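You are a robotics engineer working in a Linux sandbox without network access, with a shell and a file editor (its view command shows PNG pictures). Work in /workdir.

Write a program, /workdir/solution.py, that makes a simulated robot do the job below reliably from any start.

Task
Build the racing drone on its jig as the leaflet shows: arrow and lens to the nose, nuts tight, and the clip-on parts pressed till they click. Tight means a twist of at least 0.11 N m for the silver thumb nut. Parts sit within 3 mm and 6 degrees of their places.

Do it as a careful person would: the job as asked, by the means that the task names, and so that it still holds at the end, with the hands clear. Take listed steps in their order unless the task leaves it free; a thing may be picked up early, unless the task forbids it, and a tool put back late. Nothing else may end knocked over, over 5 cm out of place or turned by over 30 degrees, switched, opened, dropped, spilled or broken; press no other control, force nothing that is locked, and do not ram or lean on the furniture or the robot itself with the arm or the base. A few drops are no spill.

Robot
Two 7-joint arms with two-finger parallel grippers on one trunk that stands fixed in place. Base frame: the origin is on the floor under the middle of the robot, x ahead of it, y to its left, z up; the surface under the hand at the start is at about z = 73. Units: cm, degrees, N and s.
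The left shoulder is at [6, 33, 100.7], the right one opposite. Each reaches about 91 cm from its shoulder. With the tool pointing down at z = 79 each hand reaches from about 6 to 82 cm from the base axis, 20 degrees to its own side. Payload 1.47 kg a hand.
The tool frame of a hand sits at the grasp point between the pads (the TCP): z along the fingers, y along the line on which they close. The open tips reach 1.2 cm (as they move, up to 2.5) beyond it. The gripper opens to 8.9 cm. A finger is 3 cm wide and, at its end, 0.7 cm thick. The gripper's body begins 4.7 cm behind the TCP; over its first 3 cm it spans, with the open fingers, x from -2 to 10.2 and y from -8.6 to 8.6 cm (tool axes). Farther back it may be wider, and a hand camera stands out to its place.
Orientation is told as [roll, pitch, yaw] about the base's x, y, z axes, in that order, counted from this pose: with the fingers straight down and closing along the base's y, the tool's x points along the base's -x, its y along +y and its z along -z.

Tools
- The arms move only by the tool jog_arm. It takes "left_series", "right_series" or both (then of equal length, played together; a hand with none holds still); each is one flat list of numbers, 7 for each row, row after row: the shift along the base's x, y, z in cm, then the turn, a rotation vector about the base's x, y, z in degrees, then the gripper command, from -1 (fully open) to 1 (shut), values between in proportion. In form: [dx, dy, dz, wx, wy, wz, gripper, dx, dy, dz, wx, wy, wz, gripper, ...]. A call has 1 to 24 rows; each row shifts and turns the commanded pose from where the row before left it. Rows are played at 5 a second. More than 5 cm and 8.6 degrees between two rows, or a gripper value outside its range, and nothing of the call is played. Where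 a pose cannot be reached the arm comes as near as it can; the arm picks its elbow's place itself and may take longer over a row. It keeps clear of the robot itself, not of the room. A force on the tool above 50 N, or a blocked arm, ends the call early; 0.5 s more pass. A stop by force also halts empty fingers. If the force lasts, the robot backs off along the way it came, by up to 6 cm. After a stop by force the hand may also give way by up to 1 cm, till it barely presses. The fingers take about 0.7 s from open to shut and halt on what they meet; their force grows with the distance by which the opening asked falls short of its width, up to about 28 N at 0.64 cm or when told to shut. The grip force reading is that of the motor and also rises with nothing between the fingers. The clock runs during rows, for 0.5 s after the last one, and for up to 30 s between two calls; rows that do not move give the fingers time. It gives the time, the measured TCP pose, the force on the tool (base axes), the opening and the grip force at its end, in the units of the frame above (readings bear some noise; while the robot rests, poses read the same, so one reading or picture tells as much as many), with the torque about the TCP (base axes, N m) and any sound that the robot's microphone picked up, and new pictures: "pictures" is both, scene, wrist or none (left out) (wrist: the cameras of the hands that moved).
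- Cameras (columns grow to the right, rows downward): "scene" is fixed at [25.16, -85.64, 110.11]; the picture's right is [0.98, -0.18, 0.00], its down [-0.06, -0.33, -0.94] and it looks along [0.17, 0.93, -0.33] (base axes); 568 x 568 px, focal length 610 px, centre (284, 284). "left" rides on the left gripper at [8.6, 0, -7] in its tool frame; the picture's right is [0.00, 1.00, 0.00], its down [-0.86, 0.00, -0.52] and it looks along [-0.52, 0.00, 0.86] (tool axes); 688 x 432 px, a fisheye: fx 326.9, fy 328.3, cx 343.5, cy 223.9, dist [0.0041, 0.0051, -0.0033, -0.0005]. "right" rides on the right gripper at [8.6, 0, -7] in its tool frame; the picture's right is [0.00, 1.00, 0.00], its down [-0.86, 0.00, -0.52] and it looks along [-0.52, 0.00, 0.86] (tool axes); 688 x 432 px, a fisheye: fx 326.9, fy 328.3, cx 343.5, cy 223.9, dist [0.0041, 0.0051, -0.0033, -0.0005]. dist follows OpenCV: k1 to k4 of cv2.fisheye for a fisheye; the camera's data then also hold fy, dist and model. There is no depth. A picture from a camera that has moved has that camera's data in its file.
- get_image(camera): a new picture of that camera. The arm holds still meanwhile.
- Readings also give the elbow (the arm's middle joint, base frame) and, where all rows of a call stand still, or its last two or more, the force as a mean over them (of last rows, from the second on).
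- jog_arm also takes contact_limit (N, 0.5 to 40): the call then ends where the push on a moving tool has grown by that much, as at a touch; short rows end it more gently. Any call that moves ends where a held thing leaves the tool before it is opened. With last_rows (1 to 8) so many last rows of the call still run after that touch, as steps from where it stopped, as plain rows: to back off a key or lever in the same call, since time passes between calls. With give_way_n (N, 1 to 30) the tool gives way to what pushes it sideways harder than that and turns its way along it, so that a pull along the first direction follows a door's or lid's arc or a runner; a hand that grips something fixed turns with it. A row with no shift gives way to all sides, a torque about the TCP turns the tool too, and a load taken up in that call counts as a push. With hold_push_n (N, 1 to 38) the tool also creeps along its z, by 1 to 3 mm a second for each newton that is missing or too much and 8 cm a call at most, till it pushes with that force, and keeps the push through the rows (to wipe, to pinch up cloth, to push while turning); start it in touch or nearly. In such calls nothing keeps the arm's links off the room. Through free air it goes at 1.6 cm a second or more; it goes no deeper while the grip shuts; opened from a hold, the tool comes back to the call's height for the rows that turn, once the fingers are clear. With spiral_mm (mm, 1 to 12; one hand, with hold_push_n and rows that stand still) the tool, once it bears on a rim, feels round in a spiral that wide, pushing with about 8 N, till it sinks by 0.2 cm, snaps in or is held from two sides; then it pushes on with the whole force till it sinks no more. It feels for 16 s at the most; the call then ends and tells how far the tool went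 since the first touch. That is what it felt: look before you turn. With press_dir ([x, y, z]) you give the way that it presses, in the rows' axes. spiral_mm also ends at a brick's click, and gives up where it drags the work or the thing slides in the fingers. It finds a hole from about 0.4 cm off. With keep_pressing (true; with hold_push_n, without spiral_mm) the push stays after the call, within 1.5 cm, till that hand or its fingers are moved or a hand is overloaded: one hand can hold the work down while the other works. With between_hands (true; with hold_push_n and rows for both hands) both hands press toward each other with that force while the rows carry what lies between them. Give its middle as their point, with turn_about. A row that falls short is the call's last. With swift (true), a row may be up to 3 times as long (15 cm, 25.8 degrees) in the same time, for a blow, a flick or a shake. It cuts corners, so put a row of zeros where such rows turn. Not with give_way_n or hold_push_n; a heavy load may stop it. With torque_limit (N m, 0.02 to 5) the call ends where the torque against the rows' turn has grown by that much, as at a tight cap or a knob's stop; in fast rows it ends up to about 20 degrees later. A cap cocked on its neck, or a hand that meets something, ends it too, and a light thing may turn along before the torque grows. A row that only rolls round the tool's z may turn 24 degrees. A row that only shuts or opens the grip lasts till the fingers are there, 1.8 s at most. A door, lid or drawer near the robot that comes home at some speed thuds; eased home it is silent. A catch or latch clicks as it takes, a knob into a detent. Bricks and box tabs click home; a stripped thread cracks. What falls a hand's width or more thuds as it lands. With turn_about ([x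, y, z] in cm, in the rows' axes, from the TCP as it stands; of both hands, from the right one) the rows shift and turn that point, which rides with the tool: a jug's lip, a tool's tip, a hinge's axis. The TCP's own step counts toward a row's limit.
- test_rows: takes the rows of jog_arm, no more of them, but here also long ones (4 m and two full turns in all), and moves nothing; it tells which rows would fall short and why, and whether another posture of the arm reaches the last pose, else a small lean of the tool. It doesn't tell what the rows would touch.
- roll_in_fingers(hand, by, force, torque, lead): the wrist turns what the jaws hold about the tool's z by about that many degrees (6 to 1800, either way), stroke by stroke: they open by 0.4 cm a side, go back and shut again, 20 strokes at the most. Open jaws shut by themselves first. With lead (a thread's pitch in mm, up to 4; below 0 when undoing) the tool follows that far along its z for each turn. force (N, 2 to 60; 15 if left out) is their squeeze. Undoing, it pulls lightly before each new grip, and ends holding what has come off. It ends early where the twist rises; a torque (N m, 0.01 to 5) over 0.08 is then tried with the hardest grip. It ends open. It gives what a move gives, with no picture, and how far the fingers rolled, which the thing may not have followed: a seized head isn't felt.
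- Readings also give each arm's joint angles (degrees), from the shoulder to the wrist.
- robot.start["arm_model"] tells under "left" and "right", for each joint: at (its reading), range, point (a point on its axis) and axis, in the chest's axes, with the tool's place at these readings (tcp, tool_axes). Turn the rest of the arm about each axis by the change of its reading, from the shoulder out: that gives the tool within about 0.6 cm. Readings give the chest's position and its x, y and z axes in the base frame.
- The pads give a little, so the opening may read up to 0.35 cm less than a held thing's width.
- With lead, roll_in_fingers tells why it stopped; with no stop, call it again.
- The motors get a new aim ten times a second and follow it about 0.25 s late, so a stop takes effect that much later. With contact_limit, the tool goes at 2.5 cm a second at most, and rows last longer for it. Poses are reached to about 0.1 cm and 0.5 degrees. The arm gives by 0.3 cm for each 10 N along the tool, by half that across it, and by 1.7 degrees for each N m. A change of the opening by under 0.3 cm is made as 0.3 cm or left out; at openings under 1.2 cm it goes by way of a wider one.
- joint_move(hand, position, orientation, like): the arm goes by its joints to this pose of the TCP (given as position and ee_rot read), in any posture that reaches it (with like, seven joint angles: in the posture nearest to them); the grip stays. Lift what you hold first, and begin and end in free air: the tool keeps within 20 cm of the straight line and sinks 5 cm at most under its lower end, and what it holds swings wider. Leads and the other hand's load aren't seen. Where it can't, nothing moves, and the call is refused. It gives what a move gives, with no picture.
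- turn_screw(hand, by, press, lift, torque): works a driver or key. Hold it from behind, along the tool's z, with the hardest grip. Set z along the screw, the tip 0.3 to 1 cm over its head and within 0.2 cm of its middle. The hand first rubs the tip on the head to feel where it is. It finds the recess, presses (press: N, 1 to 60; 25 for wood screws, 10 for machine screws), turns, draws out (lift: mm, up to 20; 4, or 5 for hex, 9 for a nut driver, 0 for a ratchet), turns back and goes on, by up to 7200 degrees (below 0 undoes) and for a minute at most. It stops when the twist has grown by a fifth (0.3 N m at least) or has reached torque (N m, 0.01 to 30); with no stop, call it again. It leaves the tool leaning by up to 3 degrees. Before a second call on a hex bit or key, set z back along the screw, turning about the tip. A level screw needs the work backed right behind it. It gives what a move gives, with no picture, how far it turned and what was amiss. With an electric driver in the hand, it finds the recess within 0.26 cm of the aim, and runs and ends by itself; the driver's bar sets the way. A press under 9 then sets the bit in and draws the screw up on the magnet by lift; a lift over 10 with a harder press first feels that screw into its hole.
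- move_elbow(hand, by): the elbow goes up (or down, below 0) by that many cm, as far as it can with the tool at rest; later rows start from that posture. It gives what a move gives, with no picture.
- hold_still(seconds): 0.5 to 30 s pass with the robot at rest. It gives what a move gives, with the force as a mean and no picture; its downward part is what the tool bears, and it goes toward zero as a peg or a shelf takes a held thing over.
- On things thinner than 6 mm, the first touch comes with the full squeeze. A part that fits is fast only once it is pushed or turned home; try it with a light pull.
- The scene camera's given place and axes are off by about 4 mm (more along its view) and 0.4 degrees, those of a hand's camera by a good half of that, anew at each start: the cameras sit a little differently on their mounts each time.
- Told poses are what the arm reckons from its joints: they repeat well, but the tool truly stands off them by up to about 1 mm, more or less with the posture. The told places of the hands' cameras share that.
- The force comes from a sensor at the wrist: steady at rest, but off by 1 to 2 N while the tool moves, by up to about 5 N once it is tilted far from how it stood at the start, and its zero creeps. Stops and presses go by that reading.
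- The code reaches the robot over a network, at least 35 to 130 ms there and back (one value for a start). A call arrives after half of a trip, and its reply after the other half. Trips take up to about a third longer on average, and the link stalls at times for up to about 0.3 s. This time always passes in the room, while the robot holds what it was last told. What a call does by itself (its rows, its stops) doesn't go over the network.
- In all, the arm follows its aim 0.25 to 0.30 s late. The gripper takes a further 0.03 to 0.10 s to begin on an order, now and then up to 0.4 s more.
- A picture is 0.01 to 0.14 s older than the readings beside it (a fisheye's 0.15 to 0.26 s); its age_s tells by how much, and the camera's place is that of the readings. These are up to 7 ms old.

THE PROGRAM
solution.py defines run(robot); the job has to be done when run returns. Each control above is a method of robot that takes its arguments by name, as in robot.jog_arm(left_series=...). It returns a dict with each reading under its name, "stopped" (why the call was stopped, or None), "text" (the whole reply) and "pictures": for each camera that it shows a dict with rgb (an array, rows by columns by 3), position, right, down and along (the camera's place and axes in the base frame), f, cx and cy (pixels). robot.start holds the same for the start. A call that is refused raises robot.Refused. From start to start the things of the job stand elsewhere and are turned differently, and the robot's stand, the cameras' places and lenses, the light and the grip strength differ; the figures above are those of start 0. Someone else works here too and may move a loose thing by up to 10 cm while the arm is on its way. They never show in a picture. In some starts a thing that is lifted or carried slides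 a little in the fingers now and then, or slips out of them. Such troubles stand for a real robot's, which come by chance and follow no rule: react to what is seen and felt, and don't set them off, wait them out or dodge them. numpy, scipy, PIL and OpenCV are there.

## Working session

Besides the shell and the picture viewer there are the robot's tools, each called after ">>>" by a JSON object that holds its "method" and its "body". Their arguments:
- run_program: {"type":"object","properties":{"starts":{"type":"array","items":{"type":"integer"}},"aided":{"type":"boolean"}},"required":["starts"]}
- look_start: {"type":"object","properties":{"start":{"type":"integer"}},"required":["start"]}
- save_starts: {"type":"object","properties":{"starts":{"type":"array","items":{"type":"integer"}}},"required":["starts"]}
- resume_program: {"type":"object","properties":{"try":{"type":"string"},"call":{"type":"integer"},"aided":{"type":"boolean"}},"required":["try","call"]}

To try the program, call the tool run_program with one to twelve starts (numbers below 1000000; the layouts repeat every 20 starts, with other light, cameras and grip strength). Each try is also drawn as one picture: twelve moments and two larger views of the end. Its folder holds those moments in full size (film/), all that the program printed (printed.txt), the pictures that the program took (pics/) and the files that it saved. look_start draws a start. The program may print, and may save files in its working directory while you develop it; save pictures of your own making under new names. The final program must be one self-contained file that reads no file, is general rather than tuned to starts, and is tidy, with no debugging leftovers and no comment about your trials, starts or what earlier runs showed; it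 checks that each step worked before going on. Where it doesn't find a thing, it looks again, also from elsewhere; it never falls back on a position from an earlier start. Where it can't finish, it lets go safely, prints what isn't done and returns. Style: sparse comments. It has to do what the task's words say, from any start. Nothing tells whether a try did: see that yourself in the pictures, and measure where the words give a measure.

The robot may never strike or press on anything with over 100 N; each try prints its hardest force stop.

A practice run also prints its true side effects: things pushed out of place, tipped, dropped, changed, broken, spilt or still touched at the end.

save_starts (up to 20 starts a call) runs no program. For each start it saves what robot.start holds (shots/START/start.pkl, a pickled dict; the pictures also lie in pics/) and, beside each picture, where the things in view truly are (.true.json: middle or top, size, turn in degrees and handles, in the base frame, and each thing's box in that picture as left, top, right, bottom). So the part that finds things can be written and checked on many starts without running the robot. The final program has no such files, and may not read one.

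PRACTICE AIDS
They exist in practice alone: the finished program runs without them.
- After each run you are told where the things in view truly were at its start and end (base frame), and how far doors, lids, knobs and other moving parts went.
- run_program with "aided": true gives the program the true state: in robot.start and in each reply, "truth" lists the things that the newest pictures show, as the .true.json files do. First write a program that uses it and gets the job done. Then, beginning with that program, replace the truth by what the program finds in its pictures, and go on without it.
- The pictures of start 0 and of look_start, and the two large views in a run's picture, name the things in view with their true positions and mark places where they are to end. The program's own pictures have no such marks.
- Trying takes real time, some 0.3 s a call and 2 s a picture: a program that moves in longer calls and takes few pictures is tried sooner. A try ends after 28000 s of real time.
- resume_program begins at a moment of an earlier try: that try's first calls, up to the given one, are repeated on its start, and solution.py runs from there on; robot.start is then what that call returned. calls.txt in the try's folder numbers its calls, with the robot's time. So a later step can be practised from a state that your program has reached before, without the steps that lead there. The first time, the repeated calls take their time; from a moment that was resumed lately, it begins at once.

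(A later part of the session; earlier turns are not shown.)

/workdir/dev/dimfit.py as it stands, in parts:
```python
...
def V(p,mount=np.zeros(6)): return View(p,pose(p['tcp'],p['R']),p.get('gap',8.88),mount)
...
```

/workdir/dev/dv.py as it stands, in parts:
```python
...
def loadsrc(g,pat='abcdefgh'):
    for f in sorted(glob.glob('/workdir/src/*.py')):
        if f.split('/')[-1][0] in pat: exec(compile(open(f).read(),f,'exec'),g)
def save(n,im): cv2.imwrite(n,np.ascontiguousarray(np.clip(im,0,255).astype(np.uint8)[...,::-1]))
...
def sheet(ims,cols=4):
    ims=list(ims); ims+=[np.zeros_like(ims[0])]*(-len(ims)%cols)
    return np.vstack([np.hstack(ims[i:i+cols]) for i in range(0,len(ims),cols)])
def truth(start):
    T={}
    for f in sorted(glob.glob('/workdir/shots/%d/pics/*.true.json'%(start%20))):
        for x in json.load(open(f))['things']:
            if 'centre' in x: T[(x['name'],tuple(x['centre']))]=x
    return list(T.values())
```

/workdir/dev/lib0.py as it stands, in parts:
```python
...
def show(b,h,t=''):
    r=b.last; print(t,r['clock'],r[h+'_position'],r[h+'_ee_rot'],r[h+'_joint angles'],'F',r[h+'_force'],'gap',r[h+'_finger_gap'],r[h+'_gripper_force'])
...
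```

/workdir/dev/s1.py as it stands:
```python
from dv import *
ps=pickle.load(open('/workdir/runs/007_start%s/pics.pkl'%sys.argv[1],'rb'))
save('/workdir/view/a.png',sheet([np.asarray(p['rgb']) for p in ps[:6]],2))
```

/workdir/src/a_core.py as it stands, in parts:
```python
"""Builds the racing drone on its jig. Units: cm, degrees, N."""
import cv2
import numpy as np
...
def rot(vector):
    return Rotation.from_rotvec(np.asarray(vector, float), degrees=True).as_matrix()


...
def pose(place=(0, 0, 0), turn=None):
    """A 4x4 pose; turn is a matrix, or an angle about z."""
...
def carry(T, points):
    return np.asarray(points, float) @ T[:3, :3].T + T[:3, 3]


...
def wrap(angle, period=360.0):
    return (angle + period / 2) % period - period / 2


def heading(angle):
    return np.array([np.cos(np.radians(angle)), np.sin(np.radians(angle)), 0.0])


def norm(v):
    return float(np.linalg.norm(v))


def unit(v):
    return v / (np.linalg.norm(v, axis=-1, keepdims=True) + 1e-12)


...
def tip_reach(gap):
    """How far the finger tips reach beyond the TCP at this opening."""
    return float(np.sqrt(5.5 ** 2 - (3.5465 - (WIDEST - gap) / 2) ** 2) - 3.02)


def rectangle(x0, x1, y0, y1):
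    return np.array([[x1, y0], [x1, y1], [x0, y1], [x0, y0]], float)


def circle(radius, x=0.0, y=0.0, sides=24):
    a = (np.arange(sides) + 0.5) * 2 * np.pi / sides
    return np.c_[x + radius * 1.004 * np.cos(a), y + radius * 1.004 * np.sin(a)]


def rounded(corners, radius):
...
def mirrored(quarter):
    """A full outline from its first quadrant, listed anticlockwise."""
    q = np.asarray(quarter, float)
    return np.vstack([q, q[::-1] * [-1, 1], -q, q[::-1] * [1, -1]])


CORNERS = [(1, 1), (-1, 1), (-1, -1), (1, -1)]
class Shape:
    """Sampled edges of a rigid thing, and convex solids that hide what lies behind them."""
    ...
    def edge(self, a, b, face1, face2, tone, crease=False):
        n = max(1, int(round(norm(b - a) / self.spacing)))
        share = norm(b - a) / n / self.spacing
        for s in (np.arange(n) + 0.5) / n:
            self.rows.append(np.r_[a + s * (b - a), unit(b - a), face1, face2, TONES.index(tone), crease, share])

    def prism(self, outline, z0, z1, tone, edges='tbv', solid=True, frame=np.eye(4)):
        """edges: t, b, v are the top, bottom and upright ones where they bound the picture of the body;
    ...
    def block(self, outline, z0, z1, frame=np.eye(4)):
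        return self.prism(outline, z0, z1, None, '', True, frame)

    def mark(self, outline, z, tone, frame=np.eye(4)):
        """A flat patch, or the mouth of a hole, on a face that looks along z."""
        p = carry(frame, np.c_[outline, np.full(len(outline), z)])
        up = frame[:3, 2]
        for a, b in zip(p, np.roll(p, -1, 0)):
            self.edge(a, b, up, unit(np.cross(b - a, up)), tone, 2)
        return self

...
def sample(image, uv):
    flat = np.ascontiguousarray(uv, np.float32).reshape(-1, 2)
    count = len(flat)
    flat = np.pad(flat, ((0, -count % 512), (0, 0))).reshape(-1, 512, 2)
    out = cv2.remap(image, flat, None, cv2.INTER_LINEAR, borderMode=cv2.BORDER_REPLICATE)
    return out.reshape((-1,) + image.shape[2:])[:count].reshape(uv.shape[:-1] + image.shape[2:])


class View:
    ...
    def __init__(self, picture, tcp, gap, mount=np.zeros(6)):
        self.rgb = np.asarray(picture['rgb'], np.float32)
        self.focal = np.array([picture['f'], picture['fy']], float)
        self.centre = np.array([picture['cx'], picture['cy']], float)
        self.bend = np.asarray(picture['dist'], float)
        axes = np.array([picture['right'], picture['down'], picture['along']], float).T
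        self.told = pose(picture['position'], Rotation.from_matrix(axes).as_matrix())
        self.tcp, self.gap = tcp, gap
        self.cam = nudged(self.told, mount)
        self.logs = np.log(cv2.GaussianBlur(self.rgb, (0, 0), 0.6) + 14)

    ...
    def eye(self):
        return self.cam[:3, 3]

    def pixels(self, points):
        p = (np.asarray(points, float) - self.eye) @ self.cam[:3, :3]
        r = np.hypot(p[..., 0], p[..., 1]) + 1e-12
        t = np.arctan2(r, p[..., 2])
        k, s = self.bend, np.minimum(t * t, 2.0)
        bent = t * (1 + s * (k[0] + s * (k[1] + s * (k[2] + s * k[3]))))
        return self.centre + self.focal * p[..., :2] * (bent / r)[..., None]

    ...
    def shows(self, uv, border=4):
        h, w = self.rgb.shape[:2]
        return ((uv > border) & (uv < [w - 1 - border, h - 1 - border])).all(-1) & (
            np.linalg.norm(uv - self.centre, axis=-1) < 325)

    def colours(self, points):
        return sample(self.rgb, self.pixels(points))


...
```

View /workdir/view/a.png

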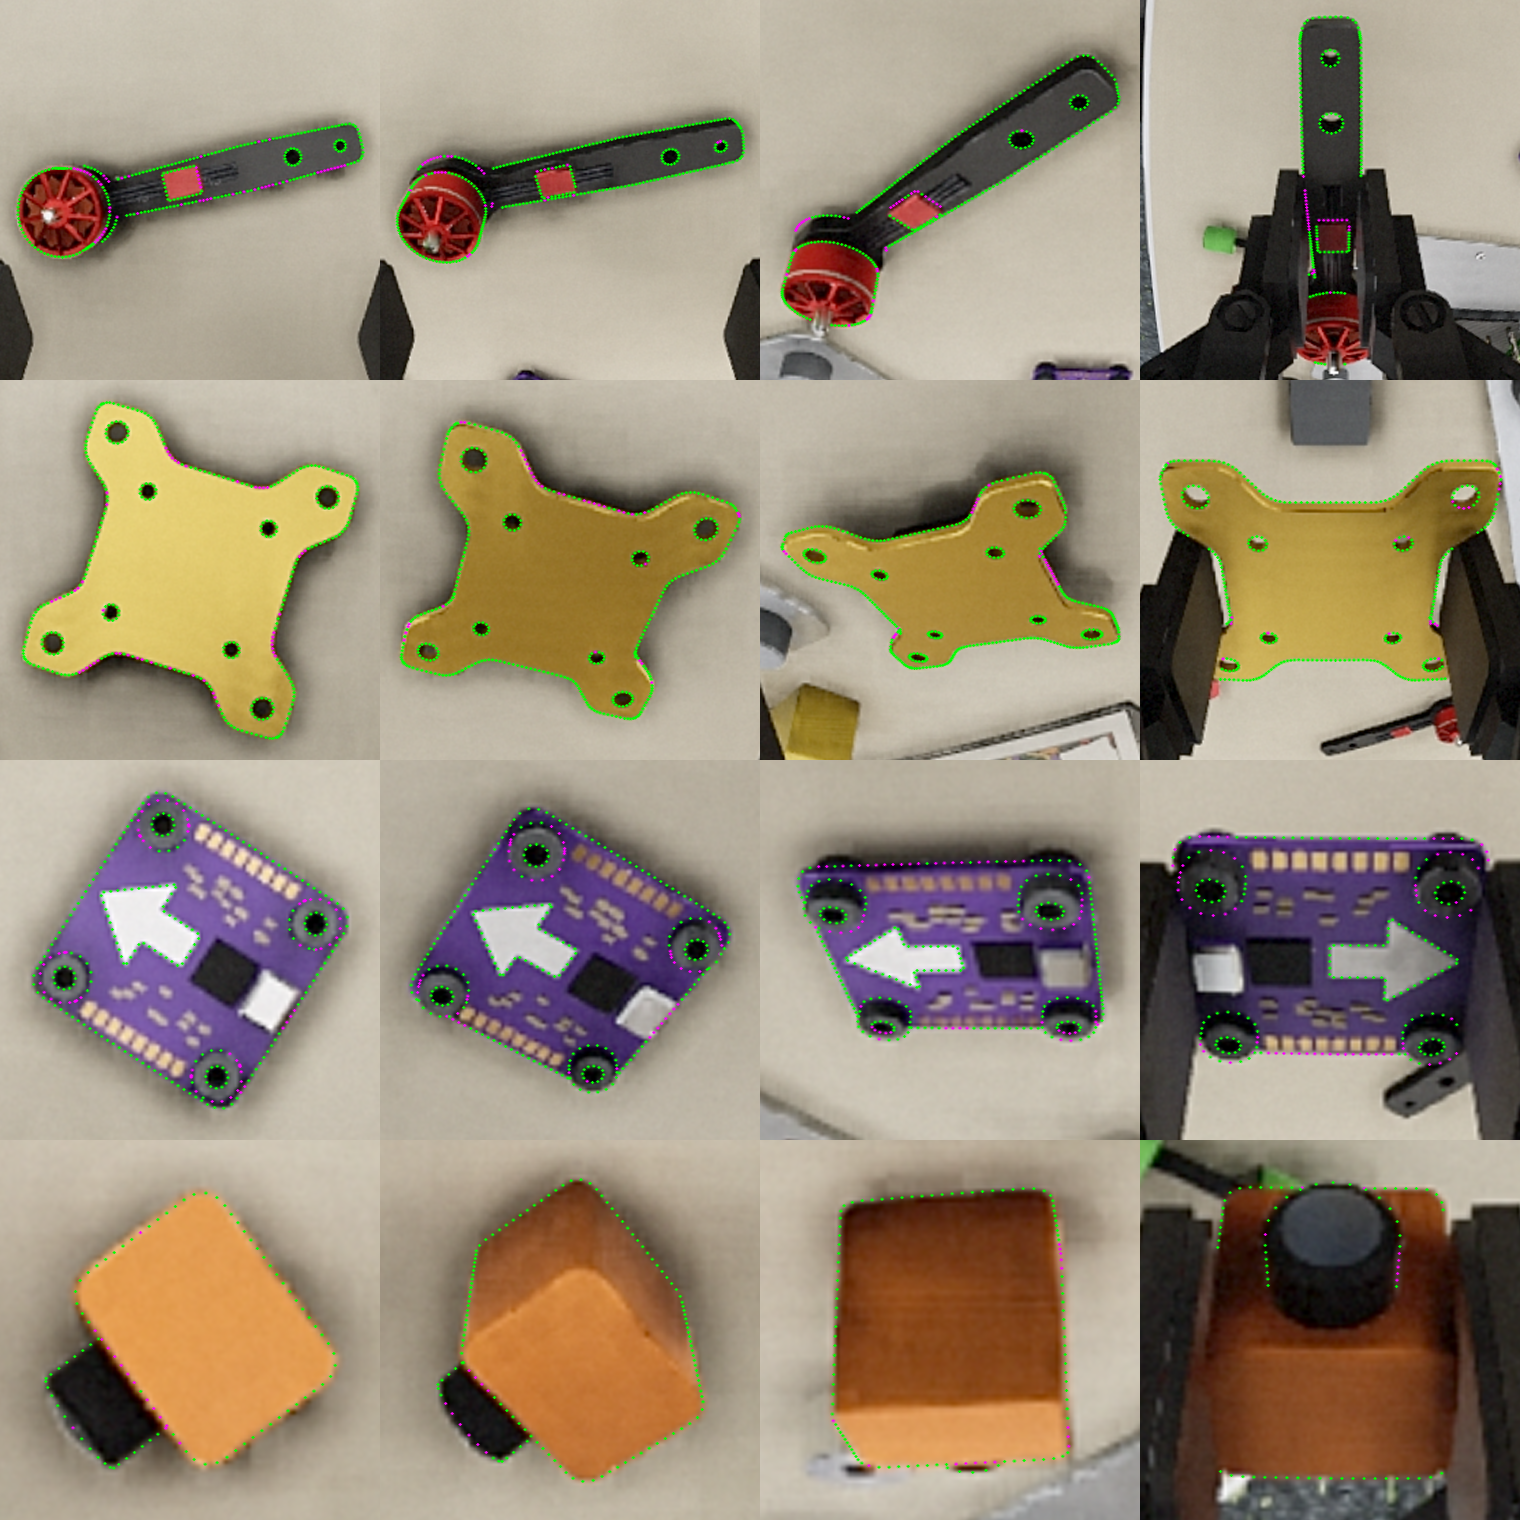

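View /workdir/view/b.png

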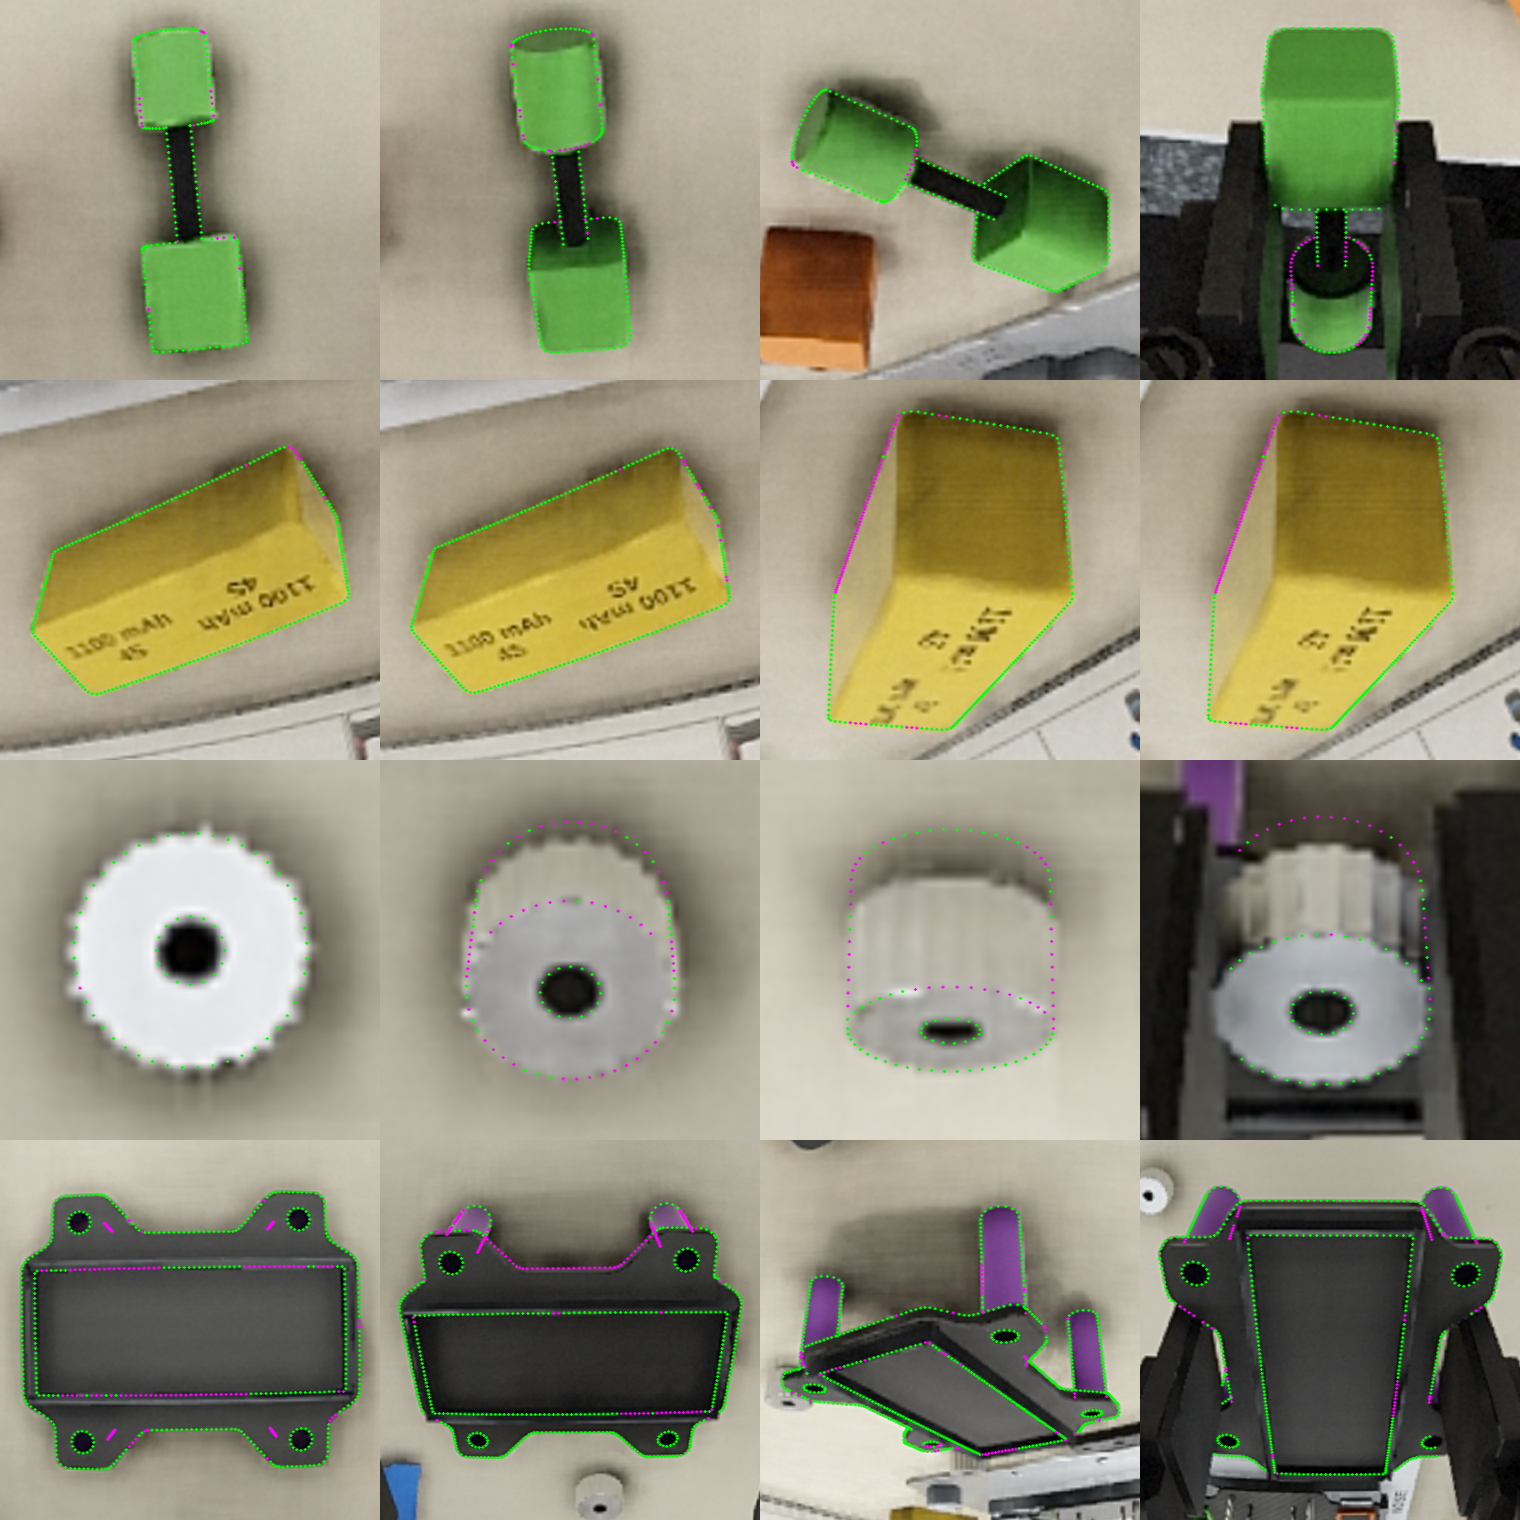

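```bash
cd /workdir/dev
cat > s3.py <<'E'
from dimfit import *
rows={}
for st in (1,2,5,6,8,9,11,13,15,18):
    ps=pickle.load(open('/workdir/runs/007_start%d/pics.pkl'%st,'rb')); out=[]
    for p in ps:
        v=V(p); g=np.stack(np.meshgrid(np.arange(28,80,1.),np.arange(-45,58,1.),[73.]),-1).reshape(-1,3)
        uv=v.pixels(g); k=v.shows(uv)&(uv[:,1]<260)&(np.linalg.norm(uv-v.centre,axis=1)<240); t=np.median(sample(v.rgb,uv[k]),0); out.append(t)
        for x in truth(st):
            n=x['name']; c=np.array(x['centre']); y=x['yaw']; pts=None
            if 'motor arm' in n: pts={n[:4]+'bell':[c+heading(y)*4.25+heading(a)*1.1+Z*.6 for a in range(0,360,45)],'shank':[c-heading(y)*s-Z for s in (1.5,2,2.5,4.2)]}
            if 'gold' in n: pts={'gold':[c+heading(a)*1 for a in range(0,360,90)]}
            if 'flight' in n: pts={'flight':[c+heading(y+a)*1.2 for a in (0,180,20,160)]}
            if 'speed' in n: pts={'speed':[c+heading(y+a)*1.25 for a in (0,180,20,160)],'sink':[c+Z*.4]}
            if 'deck' in n: pts={'deck':[c+Z*1.3+heading(a) for a in (0,90,180)]}
            if 'pod' in n: pts={'pod':[c+Z*1.3-heading(y-90)*.5]}
            if 'batt' in n: pts={'batt':[c+Z*1.5+heading(y)*s for s in (-1,1)]}
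            if 'nut' in n: pts={'nut':[c+Z*.65+heading(a)*.6 for a in range(0,360,60)],'hole':[c+Z*.65]}
            if 'antenna' in n: pts={'ant':[c+Z*.7+heading(y+a)*2 for a in (0,180)]}
            for kk,q in (pts or {}).items():
                uv=v.pixels(np.array(q))
                if (uv[:,1]<260).all() and v.shows(uv).all() and norm(uv[0]-v.centre)<220:
                    l=np.log(np.median(sample(v.rgb,uv),0)+14)-np.log(t+14); rows.setdefault(kk,[]).append([l.mean(),l[0]-l[1],l[2]-l[1]])
    print(st,np.round(out).astype(int).tolist())
for k,r in rows.items():
    r=np.array(r); print(k,len(r),*[np.round(np.percentile(r[:,i],[3,50,97]),2) for i in range(3)])
E
python s3.py
```

```text
1 [[155, 147, 133], [154, 146, 130], [128, 120, 107], [124, 117, 105], [158, 154, 142], [171, 167, 153], [154, 151, 139]]
2 [[138, 140, 129], [129, 131, 123], [124, 129, 123], [139, 142, 132], [136, 133, 126], [132, 130, 122], [119, 118, 112]]
5 [[203, 191, 173], [180, 169, 150], [198, 187, 168], [192, 181, 163], [217, 203, 181], [191, 178, 157], [201, 187, 166]]
6 [[181, 172, 152], [161, 154, 137], [192, 184, 166], [185, 175, 154], [150, 143, 127], [144, 136, 121], [163, 156, 139]]
8 [[194, 179, 161], [162, 150, 137], [183, 169, 154], [173, 159, 144], [188, 178, 159], [185, 175, 156], [167, 158, 142]]
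9 [[161, 154, 136], [136, 128, 110], [143, 134, 116], [142, 134, 116], [206, 192, 170], [196, 180, 158], [198, 183, 161]]
11 [[169, 152, 125], [170, 153, 127], [176, 160, 135], [163, 146, 121], [159, 145, 118], [148, 134, 109], [172, 157, 128]]
13 [[158, 152, 138], [171, 165, 151], [154, 148, 136], [152, 146, 134], [166, 159, 146], [156, 150, 138], [151, 146, 134]]
15 [[188, 187, 182], [185, 184, 178], [174, 173, 168], [171, 171, 167], [184, 193, 193], [143, 150, 149], [168, 176, 177]]
18 [[155, 161, 155], [150, 156, 150], [150, 156, 150], [147, 153, 148], [177, 167, 153], [190, 179, 163], [187, 177, 162]]
red bell 21 [-1.37 -1.16 -0.79] [0.56 0.97 1.15] [-0.14 -0.05 -0.  ]
shank 45 [-1.22 -1.06 -0.94] [-0.07 -0.05 -0.01] [0.08 0.12 0.15]
gold 22 [-0.48 -0.19 -0.01] [0.08 0.14 0.2 ] [-0.85 -0.73 -0.61]
batt 11 [-0.39 -0.18 -0.1 ] [0.07 0.09 0.11] [-0.99 -0.82 -0.73]
speed 18 [-1.25 -0.75 -0.26] [-0.61 -0.2  -0.06] [-0.31 -0.11 -0.04]
sink 20 [-0.58 -0.09  0.04] [-0.07 -0.05 -0.03] [0.12 0.14 0.18]
nut 83 [-0.39  0.09  0.4 ] [-0.07 -0.04 -0.  ] [0.02 0.09 0.15]
hole 90 [-1.    0.04  0.31] [-0.06 -0.04 -0.01] [0.05 0.1  0.13]
bluebell 26 [-1.2  -0.94 -0.84] [-0.31  0.01  0.2 ] [0.46 0.6  0.73]
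deck 26 [-1.31 -1.18 -1.04] [-0.08 -0.04  0.01] [0.08 0.11 0.15]
pod 12 [-0.46 -0.37 -0.3 ] [0.4  0.47 0.52] [-0.69 -0.66 -0.62]
flight 16 [-0.66 -0.53 -0.4 ] [0.15 0.21 0.29] [0.44 0.59 0.72]
ant 13 [-0.55 -0.51 -0.34] [-0.66 -0.64 -0.48] [-0.82 -0.75 -0.56]
```

```bash
cd /workdir; cat > src/b_parts.py <<'E'


# ---------------------------------------------------------------- the kit
# Each part's origin is at its underside, with x towards the nose.

POST, PIN, MOTOR = 2.7, 1.525, 7.46
PLATE_TOP, POST_TIP, PIN_TIP, SHAFT_TIP = 1.667, 6.8, 4.55, 3.1
NOSE_SOCKET, TAIL_SOCKET, SOCKET_DEPTH = 5.8, -5.82, 0.52


def square(half):
    return rectangle(-half, half, -half, half)


def corner_patch(a, b, inner, outer):
    return rectangle(*sorted((a * inner, a * outer)), *sorted((b * inner, b * outer)))


def walls(shape, x, a, b, thick, z0, z1):
    for r in (rectangle(x - a - thick, x - a, -b, b), rectangle(x + a, x + a + thick, -b, b),
              rectangle(x - a - thick, x + a + thick, b, b + thick),
              rectangle(x - a - thick, x + a + thick, -b - thick, -b)):
        shape.block(r, z0, z1)


def jig_shape():
    s = Shape(0.2).prism(rounded(square(9.92), 0.9), 0, 0.38, 'grey', 'tb')
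    for a, b in CORNERS:
        s.prism(circle(1.07, a * 7.99, b * 7.99), 0.38, PLATE_TOP, 'dark')
        s.mark(circle(0.11, a * 2.5, b * 9.0, 8), 0.585, 'dark')
        s.block(circle(0.3, a * POST, b * POST, 6), PLATE_TOP, POST_TIP)
        s.block(circle(0.2, a * PIN, b * PIN, 6), PLATE_TOP, PIN_TIP)
        s.block(rectangle(*sorted((a * 4.6, a * 6.9)), *sorted((b * 2.0, b * 2.6))), 0.3, PLATE_TOP + 0.3)
    for a in (1, -1):
        s.block(rectangle(*sorted((a * 7.4, a * 8.1)), -1.55, 1.55), 0.3, PLATE_TOP + 0.3)
    plate = rounded(mirrored([[7.525, 2.02], [4.12, 2.02], [3.45, 3.49]]), 0.5)
    s.prism(plate, PLATE_TOP - 0.25, PLATE_TOP, 'dark', 't', False)
    s.block(square(3.33), PLATE_TOP - 0.25, PLATE_TOP).block(rectangle(-7.2, 7.2, -3.1, 3.1), 0.3, PLATE_TOP - 0.25)
    rim = PLATE_TOP + SOCKET_DEPTH
    for tone, x, a, b in (('orange', NOSE_SOCKET, 1.11, 1.4), ('green', TAIL_SOCKET, 1.0, 1.0)):
        s.prism(rectangle(x - a - 0.19, x + a + 0.19, -b - 0.19, b + 0.19), PLATE_TOP, rim, tone, 'tbv', False)
        s.prism(rectangle(x - a, x + a, -b, b)[::-1], PLATE_TOP, rim, tone, 'tb', False)
        walls(s, x, a, b, 0.19, PLATE_TOP, rim)
    return s


def arm_shape(colour):
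    """The origin is the post hole, and x points to the motor."""
    outline = np.array([[-2.43, -0.65], [1.4, -0.74], [6.0, -0.6], [6.0, 0.6], [1.4, 0.74], [-2.43, 0.65]])
    ends = rounded(outline, 0.35)
    s = Shape().prism(np.vstack([ends[:4], outline[1:5], ends[-4:]]), 0, 0.5, 'dark')
    s.rows = [row for row in s.rows if row[0] < 5.7]
    s.prism(circle(1.45, MOTOR), 0, 0.5, 'dark', 'b').block(circle(1.3, MOTOR, 0, 8), 0.5, 0.85)
    s.prism(circle(1.335, MOTOR), 0.85, 2.08, colour).block(circle(0.3, MOTOR, 0, 6), 2.08, SHAFT_TIP)
    s.prism(rectangle(3.15, 4.26, -0.45, 0.45), 0.5, 0.72, colour, 'tb')
    return s.mark(circle(0.28, 0, 0, 16), 0.5, 'any').mark(circle(0.2, -1.662, 0, 12), 0.5, 'any')


def clamp_shape():
    ear = np.array([[2.387, 1.2], [3.376, 2.02], [3.376, 3.2]])
    s = Shape().prism(rounded(mirrored(np.vstack([ear, ear[::-1, ::-1]])), 0.65), 0, 0.3, 'yellow', 'tbv', False)
    s.block(square(2.35), 0, 0.3)
    for a, b in CORNERS:
        s.block(corner_patch(a, b, 2.1, 3.25), 0, 0.3)
        s.mark(circle(0.28, a * POST, b * POST, 16), 0.3, 'any').mark(circle(0.2, a * PIN, b * PIN, 12), 0.3, 'any')
    return s


def board_shape(colour):
    s = Shape().prism(rounded(square(2.045), 0.3), 0.34, 0.5, colour)
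    for a, b in CORNERS:
        s.prism(circle(0.425, a * PIN, b * PIN, 16), 0.5, 0.8, 'any' if colour == 'purple' else 'orange')
        s.mark(circle(0.195, a * PIN, b * PIN, 12), 0.8, 'dark').block(circle(0.425, a * PIN, b * PIN, 8), 0, 0.34)
    if colour == 'purple':
        half = [[0.79, 0.83], [0.79, 0.32], [0.0, 0.32]]
        return s.mark([[1.82, 0]] + half + [[x, -y] for x, y in half[::-1]], 0.5, 'bright')
    return s.block(rectangle(-1.7, 1.7, -1.0, 1.0), 0.5, 0.8)


def pod_shape():
    s = Shape().prism(rounded(rectangle(-0.985, 0.985, -1.28, 1.28), 0.25), 0, 2.63, 'orange', 'tbvc')
    return s.prism(circle(0.655), 0.5, 1.88, 'dark', frame=pose((0, 0, 1.4), rot(Y * 75)))


def antenna_shape():
    s = Shape().prism(rounded(square(0.89), 0.25), 0, 1.9, 'green')
    return s.prism(circle(0.245, sides=12), 1.9, 4.23, 'dark', 'v').prism(circle(0.697), 4.23, 5.95, 'green')


def deck_shape():
    outline = rounded(mirrored([[4.185, 1.7], [3.39, 2.25], [3.39, 3.39], [2.07, 3.39], [1.16, 2.39]]), 0.3)
    s = Shape().prism(outline, 2.8, 3.07, 'dark', 'tbv', False)
    s.block(rectangle(-3.38, 3.38, -2.38, 2.38), 2.8, 3.07).block(rectangle(-4.15, 4.15, -1.7, 1.7), 2.8, 3.07)
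    for a, b in CORNERS:
        s.block(corner_patch(a, b, 1.9, 3.35), 2.8, 3.07)
        s.prism(circle(0.455, a * POST, b * POST, 16), 0, 2.8, 'purple', 'bv')
        s.mark(circle(0.285, a * POST, b * POST, 16), 3.07, 'dark')
    walls(s, 0, 3.76, 1.51, 0.25, 3.07, 3.35)
    return s.mark(rectangle(-3.755, 3.755, -1.505, 1.505), 3.35, 'any')


def nut_shape():
    s = Shape(0.08).prism(circle(0.87), 0.35, 1.3, 'any', 'tbvc').block(circle(0.5, sides=8), 0, 0.35)
    return s.mark(circle(0.252, sides=16), 1.3, 'dark')


def battery_shape():
    return Shape(0.16).prism(rounded(rectangle(-3.68, 3.68, -1.43, 1.43), 0.24), 0, 3.03, 'yellow', 'tbvc')


def propeller_shape(colour):
    s = Shape().prism(circle(0.69), 0, 1.1, colour, 'bv').prism(circle(0.665), 1.1, 1.38, 'any', 'tv')
    s.mark(circle(0.455), 1.6, 'any').block(circle(0.5, sides=8), 1.38, 1.6)
    span = [1.0, 2.0, 3.2, 4.5, 5.5, 6.28]
    low = np.c_[span, [0.25, 0.36, 0.52, 0.66, 0.84, 0.67], [0.33, 0.24, 0.21, 0.25, 0.3, 0.48]]
    high = np.c_[span, [-0.29, -0.52, -0.78, -0.89, -0.77, -0.31], [0.64, 0.72, 0.73, 0.69, 0.66, 0.61]]
    for angle in (0.0, 120.0, 240.0):
        blade = pose(turn=angle)
        rim = carry(blade, np.vstack([high, low[::-1]]))
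        for a, b in zip(rim, rim[1:]):
            s.edge(a, b, Z, unit(np.cross(b - a, Z)), colour, 2)
        s.block([[0.7, -0.25], [3.6, -0.85], [6.25, -0.5], [6.25, 0.75], [0.7, 0.25]], 0.4, 0.6, blade)
    return s


def ring(radius, z, count=8, x=0.0):
    return np.c_[circle(radius, x, 0, count), np.full(count, z)]


def dots(xs, ys, z):
    return np.array([(x, y, z) for x in xs for y in ys], float)


def spun(points, times):
    return np.vstack([carry(pose(turn=360.0 * k / times), points) for k in range(times)])


class Kind:
    """A sort of part. spots lists the colours it shows from above; a colour with - is one it doesn't show there."""

    def __init__(self, name, shape, period, spots, lies=np.eye(4)):
        self.name, self.shape, self.period, self.spots, self.lies = name, shape, period, spots, lies
        self.radius = float(np.linalg.norm(carry(lies, shape.corners)[:, :2], axis=1).max())


def arm_kind(colour):
    return Kind(colour + ' arm', arm_shape(colour), 360, [
        (colour, np.vstack([ring(1.05, 2, 8, MOTOR), dots([3.7], [0], 0.5)])),
        ('dark', dots([-2, -1, 0.7, 1.5, 2.3, 5], [-0.3, 0.3], 0.5)),
        ('-dark', np.vstack([dots([-1.5, 0.5, 2.5, 4], [-1.4, 1.4], 0.5), dots([-3.2], [-0.3, 0, 0.3], 0.5)]))])


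def propeller_kind(colour):
    blade = dots([1.8, 2.6, 3.4, 4.2, 5.0, 5.7], [-0.2, 0.1], 0.5)
    return Kind(colour + ' propeller', propeller_shape(colour), 120, [
        (colour, carry(pose(turn=angle), blade)) for angle in (0.0, 120.0, 240.0)] + [
        ('-' + colour, spun(np.vstack([dots([-2, -4], [0], 0.5), dots([4], [-1.6, 1.6], 0.5)]), 3))])


JIG = Kind('jig', jig_shape(), 360, [
    ('orange', np.vstack([dots([4.6, 7.0], [-1, 0, 1], 2), dots([5.3, 6.3], [-1.5, 1.5], 2)])),
    ('green', np.vstack([dots([-4.75, -6.9], [-0.6, 0.6], 2), dots([-5.3, -6.3], [-1.1, 1.1], 2)])),
    ('dark', dots([-3.5, -0.5, 0.5, 3.5], [-0.7, 0.7], 1.5)),
    ('pale', np.vstack([dots([-9, -5, 0, 5, 9], [-5.5, 5.5], 0.5), dots([-5, 0, 5], [-9, 9], 0.5)]))])
ARMS = {colour: arm_kind(colour) for colour in ('red', 'blue')}
PROPELLERS = {colour: propeller_kind(colour) for colour in ('red', 'blue')}
CLAMP = Kind('clamp plate', clamp_shape(), 90, [
    ('yellow', spun(dots([1, 2], [0, 2], 1.5), 4)), ('yellow', spun([[3.1, 2.4, 1.5], [2.4, 3.1, 1.5]], 4)),
    ('-yellow', spun([[3, 0.6, 1.5], [3, -0.6, 1.5], [3.9, 2.7, 1.5], [3.9, -2.7, 1.5]], 4))], pose((0, 0, 1.2)))
SPEED = Kind('speed board', board_shape('green'), 180, [
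    ('green', dots([-0.7, 0, 0.7], [-1.25, 1.25], 0.5)), ('-plain', spun(dots([1.75], [-1.5, 0, 1.5], 0.5), 4)),
    ('-green', dots([-1.2, 0, 1.2], [-0.5, 0.5], 1)), ('golden', dots([-PIN, PIN], [-PIN, PIN], 1)),
    ('plain', spun(dots([2.7], [-1.3, 1.3], 0.5), 4))])
FLIGHT = Kind('flight board', board_shape('purple'), 360, [
    ('purple', np.vstack([dots([-0.7, 0, 0.7], [-1.2, 1.2], 0.5), dots([1.7], [-0.75, 0.75], 0.5)])),
    ('-purple', dots([0.3, 0.7, 1.1], [0], 0.5)), ('-light', dots([-0.5, -0.8], [0], 0.5)),
    ('light', dots([0.4, 0.7, 1.0], [0], 0.5)), ('plain', spun(dots([2.7], [-1.3, 1.3], 0.5), 4))])
POD = Kind('camera pod', pod_shape(), 360, [
    ('orange', dots([-0.6, 0, 0.6], [-0.9, 0, 0.9], 2.5)), ('dark', dots([1.35, 1.6], [-0.25, 0.25], 2)),
    ('-orange', np.vstack([dots([-0.5, 0.5], [-2, 2], 1.5), dots([-1.8, 1.8], [-0.8, 0.8], 1.5)]))])
ANTENNA = Kind('antenna', antenna_shape(), 360, [
    ('green', dots([-2.7, -2.1, -1.4], [-0.65, 0, 0.65], 1.5)), ('green', dots([1.6, 2.1, 2.6], [-0.35, 0.35], 1)),
    ('dark', dots([-0.5, 0, 0.5], [0], 1)),
    ('-green', np.vstack([dots([0], [-0.8, 0.8], 1), dots([1.7, 2.5], [-1, 1], 1), dots([-3.6, 3.6], [0], 1)]))],
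    pose((-3, 0, 0.92), rot(Y * 92)))
DECK = Kind('deck', deck_shape(), 180, [
    ('dark', dots([-3.7, -2, 0, 2, 3.7], [-1.2, 1.2], 3)), ('dark', dots([-2.7, 2.7], [-2.2, 2.2, -3.1, 3.1], 3)),
    ('-dark', np.vstack([dots([-0.6, 0.6], [-3.2, 3.2], 3), dots([-2.7, 2.7], [-4.2, 4.2], 3)])),
    ('-dark', dots([-5, 5], [-2.5, 0, 2.5], 3))])
NUT = Kind('nut', nut_shape(), 1, [
    ('pit', dots([0], [0], 1.25)), ('pale', ring(0.6, 1.25)), ('plain', ring(1.9, 0))])
BATTERY = Kind('battery', battery_shape(), 180, [
    ('yellow', dots([-3.2, -1.6, 0, 1.6, 3.2], [-1, 1], 3)), ('-yellow', dots([-2.5, 0, 2.5], [-2.1, 2.1], 1.5)),
    ('-yellow', dots([-4.5, 4.5], [-0.8, 0.8], 1.5))])
KIT = {ARMS['red']: 2, ARMS['blue']: 2, CLAMP: 1, SPEED: 1, FLIGHT: 1, ANTENNA: 1, POD: 1, DECK: 1, NUT: 4,
       BATTERY: 1, PROPELLERS['red']: 2, PROPELLERS['blue']: 2}


@lru_cache(maxsize=None)
def finger_shape(gap):
    """Both fingers with their links, in the tool's frame."""
    s = Shape()
    for side in (1, -1):
        finger = pose((0, side * gap / 2, tip_reach(gap) + 0.05), np.array([side * X, -Z, side * Y]).T)
        s.prism(rounded(rectangle(-1.52, 1.52, 0.16, 3.8), 0.3), 0, 0.21, 'dark', frame=finger)
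        s.prism(rounded(rectangle(-1.57, 1.57, 0, 4.0), 0.45), 0.21, 0.68, 'dark', frame=finger)
        s.block(rectangle(-1.15, 1.15, 1.3, 4.5), 0.6, 1.25, finger)
        s.block(rectangle(-1.9, 1.9, 3.6, 8), 0.1, 3.5, finger)
    return s


def fingers(gap):
    return finger_shape(round(float(gap), 2))


BODY = Shape().block(rectangle(-3.8, 3.8, -6.5, 6.5), -18, -4.7).block(rectangle(-7, 0, -3.5, 3.5), -16, -8)
BODY.block(rectangle(0, 10.6, -1.8, 1.8), -15, -5.2).block(circle(6, sides=8), -34, -15)
E
sed -i 's/^import cv2$/from functools import lru_cache\n\nimport cv2/' src/a_core.py; sed -i '1a\\' src/a_core.py; head -8 src/a_core.py
cat > src/c_sight.py <<'E'


# ---------------------------------------------------------------- finding things

CHROMA = np.array([[2, -1, -1], [0, 3 ** 0.5, -3 ** 0.5]], np.float32).T / 6 ** 0.5
TABLE_TINT = np.array([0.094, 0.092], np.float32)
HUES = {'red': (5, 15), 'orange': (35, 8), 'yellow': (53, 7), 'golden': (48, 18), 'green': (125, 40),
        'blue': (-138, 26), 'purple': (-80, 22)}


def ramp(x, low, high):
    return np.clip((x - low) / (high - low), 0, 1)


def blurred(image, sigma):
    return cv2.GaussianBlur(image, (0, 0), sigma)


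def unhidden(view):
    """The pixels that show neither the hand nor the lens's rim."""
    mask = np.zeros(view.rgb.shape[:2], np.uint8)
    cv2.circle(mask, tuple(int(c) for c in view.centre), 315, 1, -1)
    mask[395:] = 0
    for _, _, corners in fingers(view.gap).solids:
        hull = cv2.convexHull(np.int32(view.pixels(carry(view.tcp, corners))))
        cv2.fillConvexPoly(mask, hull, 0)
    return cv2.erode(mask, np.ones((9, 9), np.uint8)).astype(np.float32)


def colour_maps(view, level):
    """For each named colour, how much each pixel looks like it, judged against the table around it."""
    seen = unhidden(view)
    image = np.dstack([view.logs.mean(-1), view.logs @ CHROMA])
    small = cv2.resize(image, None, fx=0.25, fy=0.25, interpolation=cv2.INTER_AREA)
    uv = np.dstack(np.meshgrid(np.arange(small.shape[1]), np.arange(small.shape[0]))) * 4 + 1.5
    rays = view.rays(uv)
    ground = view.eye + rays * ((level - view.eye[2]) / np.minimum(rays[..., 2:], -0.01))
    usable = (sample(seen, uv) > 0.9) & (np.abs(ground[..., :2] - [55, 5]) < [35, 62]).all(-1)
    usable = usable if usable.sum() > 300 else sample(seen, uv) > 0.9
    values = small[usable]
    values = values[values[:, 0] > np.percentile(values[:, 0], 85) - 0.5]
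    votes = values[::len(values) // 300 + 1]
    alike = (np.abs(votes[:, None, 1:] - votes[:, 1:]).max(-1) < 0.025).sum(1)
    common = votes[alike > 0.2 * alike.max()]
    warmth = common[:, 1:] @ TABLE_TINT
    table = np.median(common[warmth > np.percentile(warmth, 90) - 0.007], 0)
    local = np.broadcast_to(table, small.shape)
    for tolerance in ([0.45, 0.045, 0.045], [0.15, 0.035, 0.035]):
        weight = (usable & (np.abs(small - local) < tolerance).all(-1)).astype(np.float32)
        local = (blurred(small * weight[..., None], 12) + 0.01 * table) / (blurred(weight, 12) + 0.01)[..., None]
    image = image - cv2.resize(local, image.shape[1::-1])
    light, tint = image[..., 0], image[..., 1:] + TABLE_TINT
    strength, hue = np.linalg.norm(tint, axis=-1), np.degrees(np.arctan2(tint[..., 1], tint[..., 0]))
    maps = {name: ramp(strength, 0.17, 0.3) * ramp(np.abs(wrap(hue - mid)), width + 10, width)
            for name, (mid, width) in HUES.items()}
    smooth = blurred(image[..., 1:], 1.0)
    plain = ramp(np.linalg.norm(smooth, axis=-1), 0.11, 0.06)
    maps.update(dark=ramp(light, -0.5, -0.85) * ramp(strength, 0.45, 0.25), light=ramp(light, -0.5, -0.1),
                plain=plain * ramp(light, -0.9, -0.6), bare=plain * ramp(np.abs(light), 0.3, 0.18),
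                pale=ramp(smooth @ TABLE_TINT / (TABLE_TINT @ TABLE_TINT), -0.15, -0.55) * ramp(light, -0.8, -0.5)
                * ramp(strength, 0.3, 0.2), level=light, seen=seen)
    return {name: (m * seen).astype(np.float32) for name, m in maps.items()}


class Plan:
    """A view's colours laid out on the table's plane, or on planes above it."""

    def __init__(self, view, level, middle, reach, cell):
        if view.maps is None:
            view.maps = colour_maps(view, level)
        self.view, self.level, self.cell = view, level, cell
        steps = np.arange(-int(reach / cell), int(reach / cell) + 1) * cell
        self.xy = np.stack(np.meshgrid(steps, steps, indexing='ij'), -1) + middle[:2]
        self.uv, self.layers = {}, {}

    def layer(self, colour, z=0.0):
        if (colour, z) not in self.layers:
            if colour[0] == '-':
                out = self.layer('seen', z) - self.layer(colour[1:], z)
            elif colour == 'pit':
                light = self.layer('level', z)
                rim = ndimage.grey_closing(light, int(0.9 / self.cell) | 1)
                out = ramp(ndimage.maximum_filter(rim - light, int(0.2 / self.cell) | 1), 0.1, 0.45)
            else:
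                if z not in self.uv:
                    points = np.dstack([self.xy, np.full(self.xy.shape[:2], self.level + z)])
                    self.uv[z] = self.view.pixels(points).astype(np.float32)
                out = cv2.remap(self.view.maps[colour], self.uv[z], None, cv2.INTER_LINEAR)
            self.layers[colour, z] = out
        return self.layers[colour, z]

    def find(self, kind, least=0.2):
        """The (score, pose) of each place where the kind's colours show."""
        pad = int(max(np.linalg.norm(points[:, :2], axis=1).max() for _, points in kind.spots) / self.cell) + 2
        n = len(self.xy) - 2 * pad
        best, angles = np.zeros((2, n, n), np.float32)
        for yaw in np.arange(0.0, kind.period, 7.5):
            score = np.ones((n, n), np.float32)
            for colour, points in kind.spots:
                total = np.zeros((n, n), np.float32)
                cells = np.rint(carry(pose(turn=yaw), points)[:, :2] / self.cell).astype(int) + pad
                for (i, j), z in zip(cells, points[:, 2]):
                    total += self.layer(colour, z)[i:i + n, j:j + n]
                score *= total / len(points)
            angles[score > best] = yaw
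            best = np.maximum(best, score)
        found = []
        while best.max() > least and len(found) < 12:
            i, j = np.unravel_index(best.argmax(), best.shape)
            place = self.xy[i + pad, j + pad]
            found.append((float(best[i, j]), pose([*place, self.level], float(angles[i, j])) @ kind.lies))
            best[np.linalg.norm(self.xy[pad:-pad, pad:-pad] - place, axis=-1) < 1.6] = 0
        return found
E
sed -i 's/        self.tcp, self.gap = tcp, gap$/        self.tcp, self.gap, self.maps = tcp, gap, None/' src/a_core.py
cd dev; cat >> dv.py <<'E'
def mkV(g):
    return lambda p,mount=np.zeros(6): g['View'](p,g['pose'](p['tcp'],p['R']),p.get('gap',8.88),mount)
E
cat > s4.py <<'E'
from dv import *; loadsrc(globals(),'abc'); V=mkV(globals())
ps=pickle.load(open('/workdir/runs/007_start%s/pics.pkl'%sys.argv[1],'rb'))
ims=[]
COL=dict(red=(255,0,0),orange=(255,128,0),yellow=(255,255,0),green=(0,255,0),blue=(0,80,255),purple=(200,0,255),dark=(0,0,0),pale=(255,255,255),plain=(150,130,100))
for i in (2,5):
    v=V(ps[i]); t=time.time(); P=Plan(v,73,v.eye,42,.2); im=np.full(P.xy.shape[:2]+(3,),60.)
    for k in list(COL)[::-1]:
        m=P.layer(k,1.)[...,None]; im=im*(1-m)+m*COL[k]
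    print(time.time()-t); 
    for k in [JIG,*KIT]:
        print(k.name,[(round(s,2),*np.round(T[:2,3],1).tolist()) for s,T in P.find(k,.1)][:6])
    print(time.time()-t)
    ims+=[im[::-1,::-1],v.colours(np.dstack([P.xy,np.full(P.xy.shape[:2],74)]))[::-1,::-1]]
save('/workdir/view/a.png',cv2.resize(sheet(ims,2),None,fx=1.5,fy=1.5))
E
python s4.py 9
```

```text
"""Builds the racing drone on its jig. Units: cm, degrees, N."""

from functools import lru_cache

import cv2
import numpy as np
from scipy import ndimage
from scipy.spatial.transform import Rotation
0.11266613006591797
jig [(0.87, 63.7, 7.8), (0.14, 64.1, 9.4)]
red arm [(0.87, 46.9, 2.8), (0.33, 58.9, 6.8), (0.25, 58.9, 9.6), (0.21, 50.9, 7.2), (0.21, 64.7, 5.0), (0.21, 57.1, 6.0)]
blue arm [(0.11, 74.5, -16.0), (0.11, 74.1, -14.3)]
clamp plate [(0.9, 73.1, 28.6), (0.35, 80.5, 10.6), (0.3, 73.9, 27.0), (0.28, 72.5, 30.2), (0.28, 74.7, 29.4), (0.28, 71.9, 27.2)]
speed board []
flight board [(0.87, 80.9, 21.0), (0.4, 82.3, 21.8), (0.37, 79.3, 20.4), (0.33, 80.5, 22.8), (0.28, 80.7, 19.0), (0.19, 82.3, 19.4)]
antenna []
camera pod [(0.75, 58.1, 8.8), (0.63, 56.7, 7.8), (0.6, 91.1, 2.3), (0.59, 56.1, 20.8), (0.49, 58.1, 6.6), (0.46, 59.7, 9.0)]
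deck [(0.87, 71.5, -10.0), (0.5, 64.3, 7.4), (0.48, 71.9, -11.7), (0.4, 63.7, 9.0), (0.37, 67.5, 8.2), (0.35, 62.1, 8.4)]
nut [(1.0, 62.1, -22.8), (1.0, 63.7, -7.8), (1.0, 79.9, 1.1), (0.82, 87.7, -8.5), (0.71, 87.9, -10.7), (0.71, 59.9, -16.0)]
battery [(0.6, 80.5, 10.6), (0.56, 72.5, 26.4), (0.49, 74.9, 28.0), (0.49, 71.5, 28.0), (0.46, 78.9, 11.2), (0.46, 74.1, 26.4)]
red propeller [(0.99, 73.5, 42.8)]
blue propeller [(0.76, 77.1, -28.0)]
0.9244658946990967
0.09549307823181152
jig []
red arm [(0.1, 55.8, 1.4)]
blue arm []
clamp plate [(0.15, 78.6, 7.0), (0.15, 87.6, -66.6), (0.14, 89.8, -61.6), (0.14, 87.4, -64.8), (0.13, 89.2, -67.0), (0.13, 80.8, 7.0)]
speed board []
flight board [(0.11, 52.8, -17.8)]
antenna []
camera pod [(0.81, 86.6, -58.2), (0.77, 58.0, 6.8), (0.75, 89.8, -56.8), (0.67, 95.2, -69.6), (0.64, 94.0, -67.6), (0.6, 86.4, -56.6)]
deck [(0.82, 71.2, -11.0), (0.45, 71.6, -9.4), (0.43, 64.2, 5.8), (0.33, 61.2, 6.2), (0.32, 72.0, -12.4), (0.31, 67.0, 6.0)]
nut [(1.0, 59.4, -15.8), (1.0, 61.6, -22.6), (1.0, 63.4, -7.4), (0.93, 79.8, 1.6), (0.74, 87.8, -9.6), (0.68, 87.6, -7.4)]
battery [(0.43, 79.0, 7.2), (0.39, 86.6, -63.4), (0.39, 87.4, -65.0), (0.39, 87.6, -60.0), (0.38, 77.2, 7.2), (0.38, 87.4, -67.2)]
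red propeller []
blue propeller [(0.99, 57.6, -32.6), (0.92, 77.0, -28.0)]
0.8110318183898926
```

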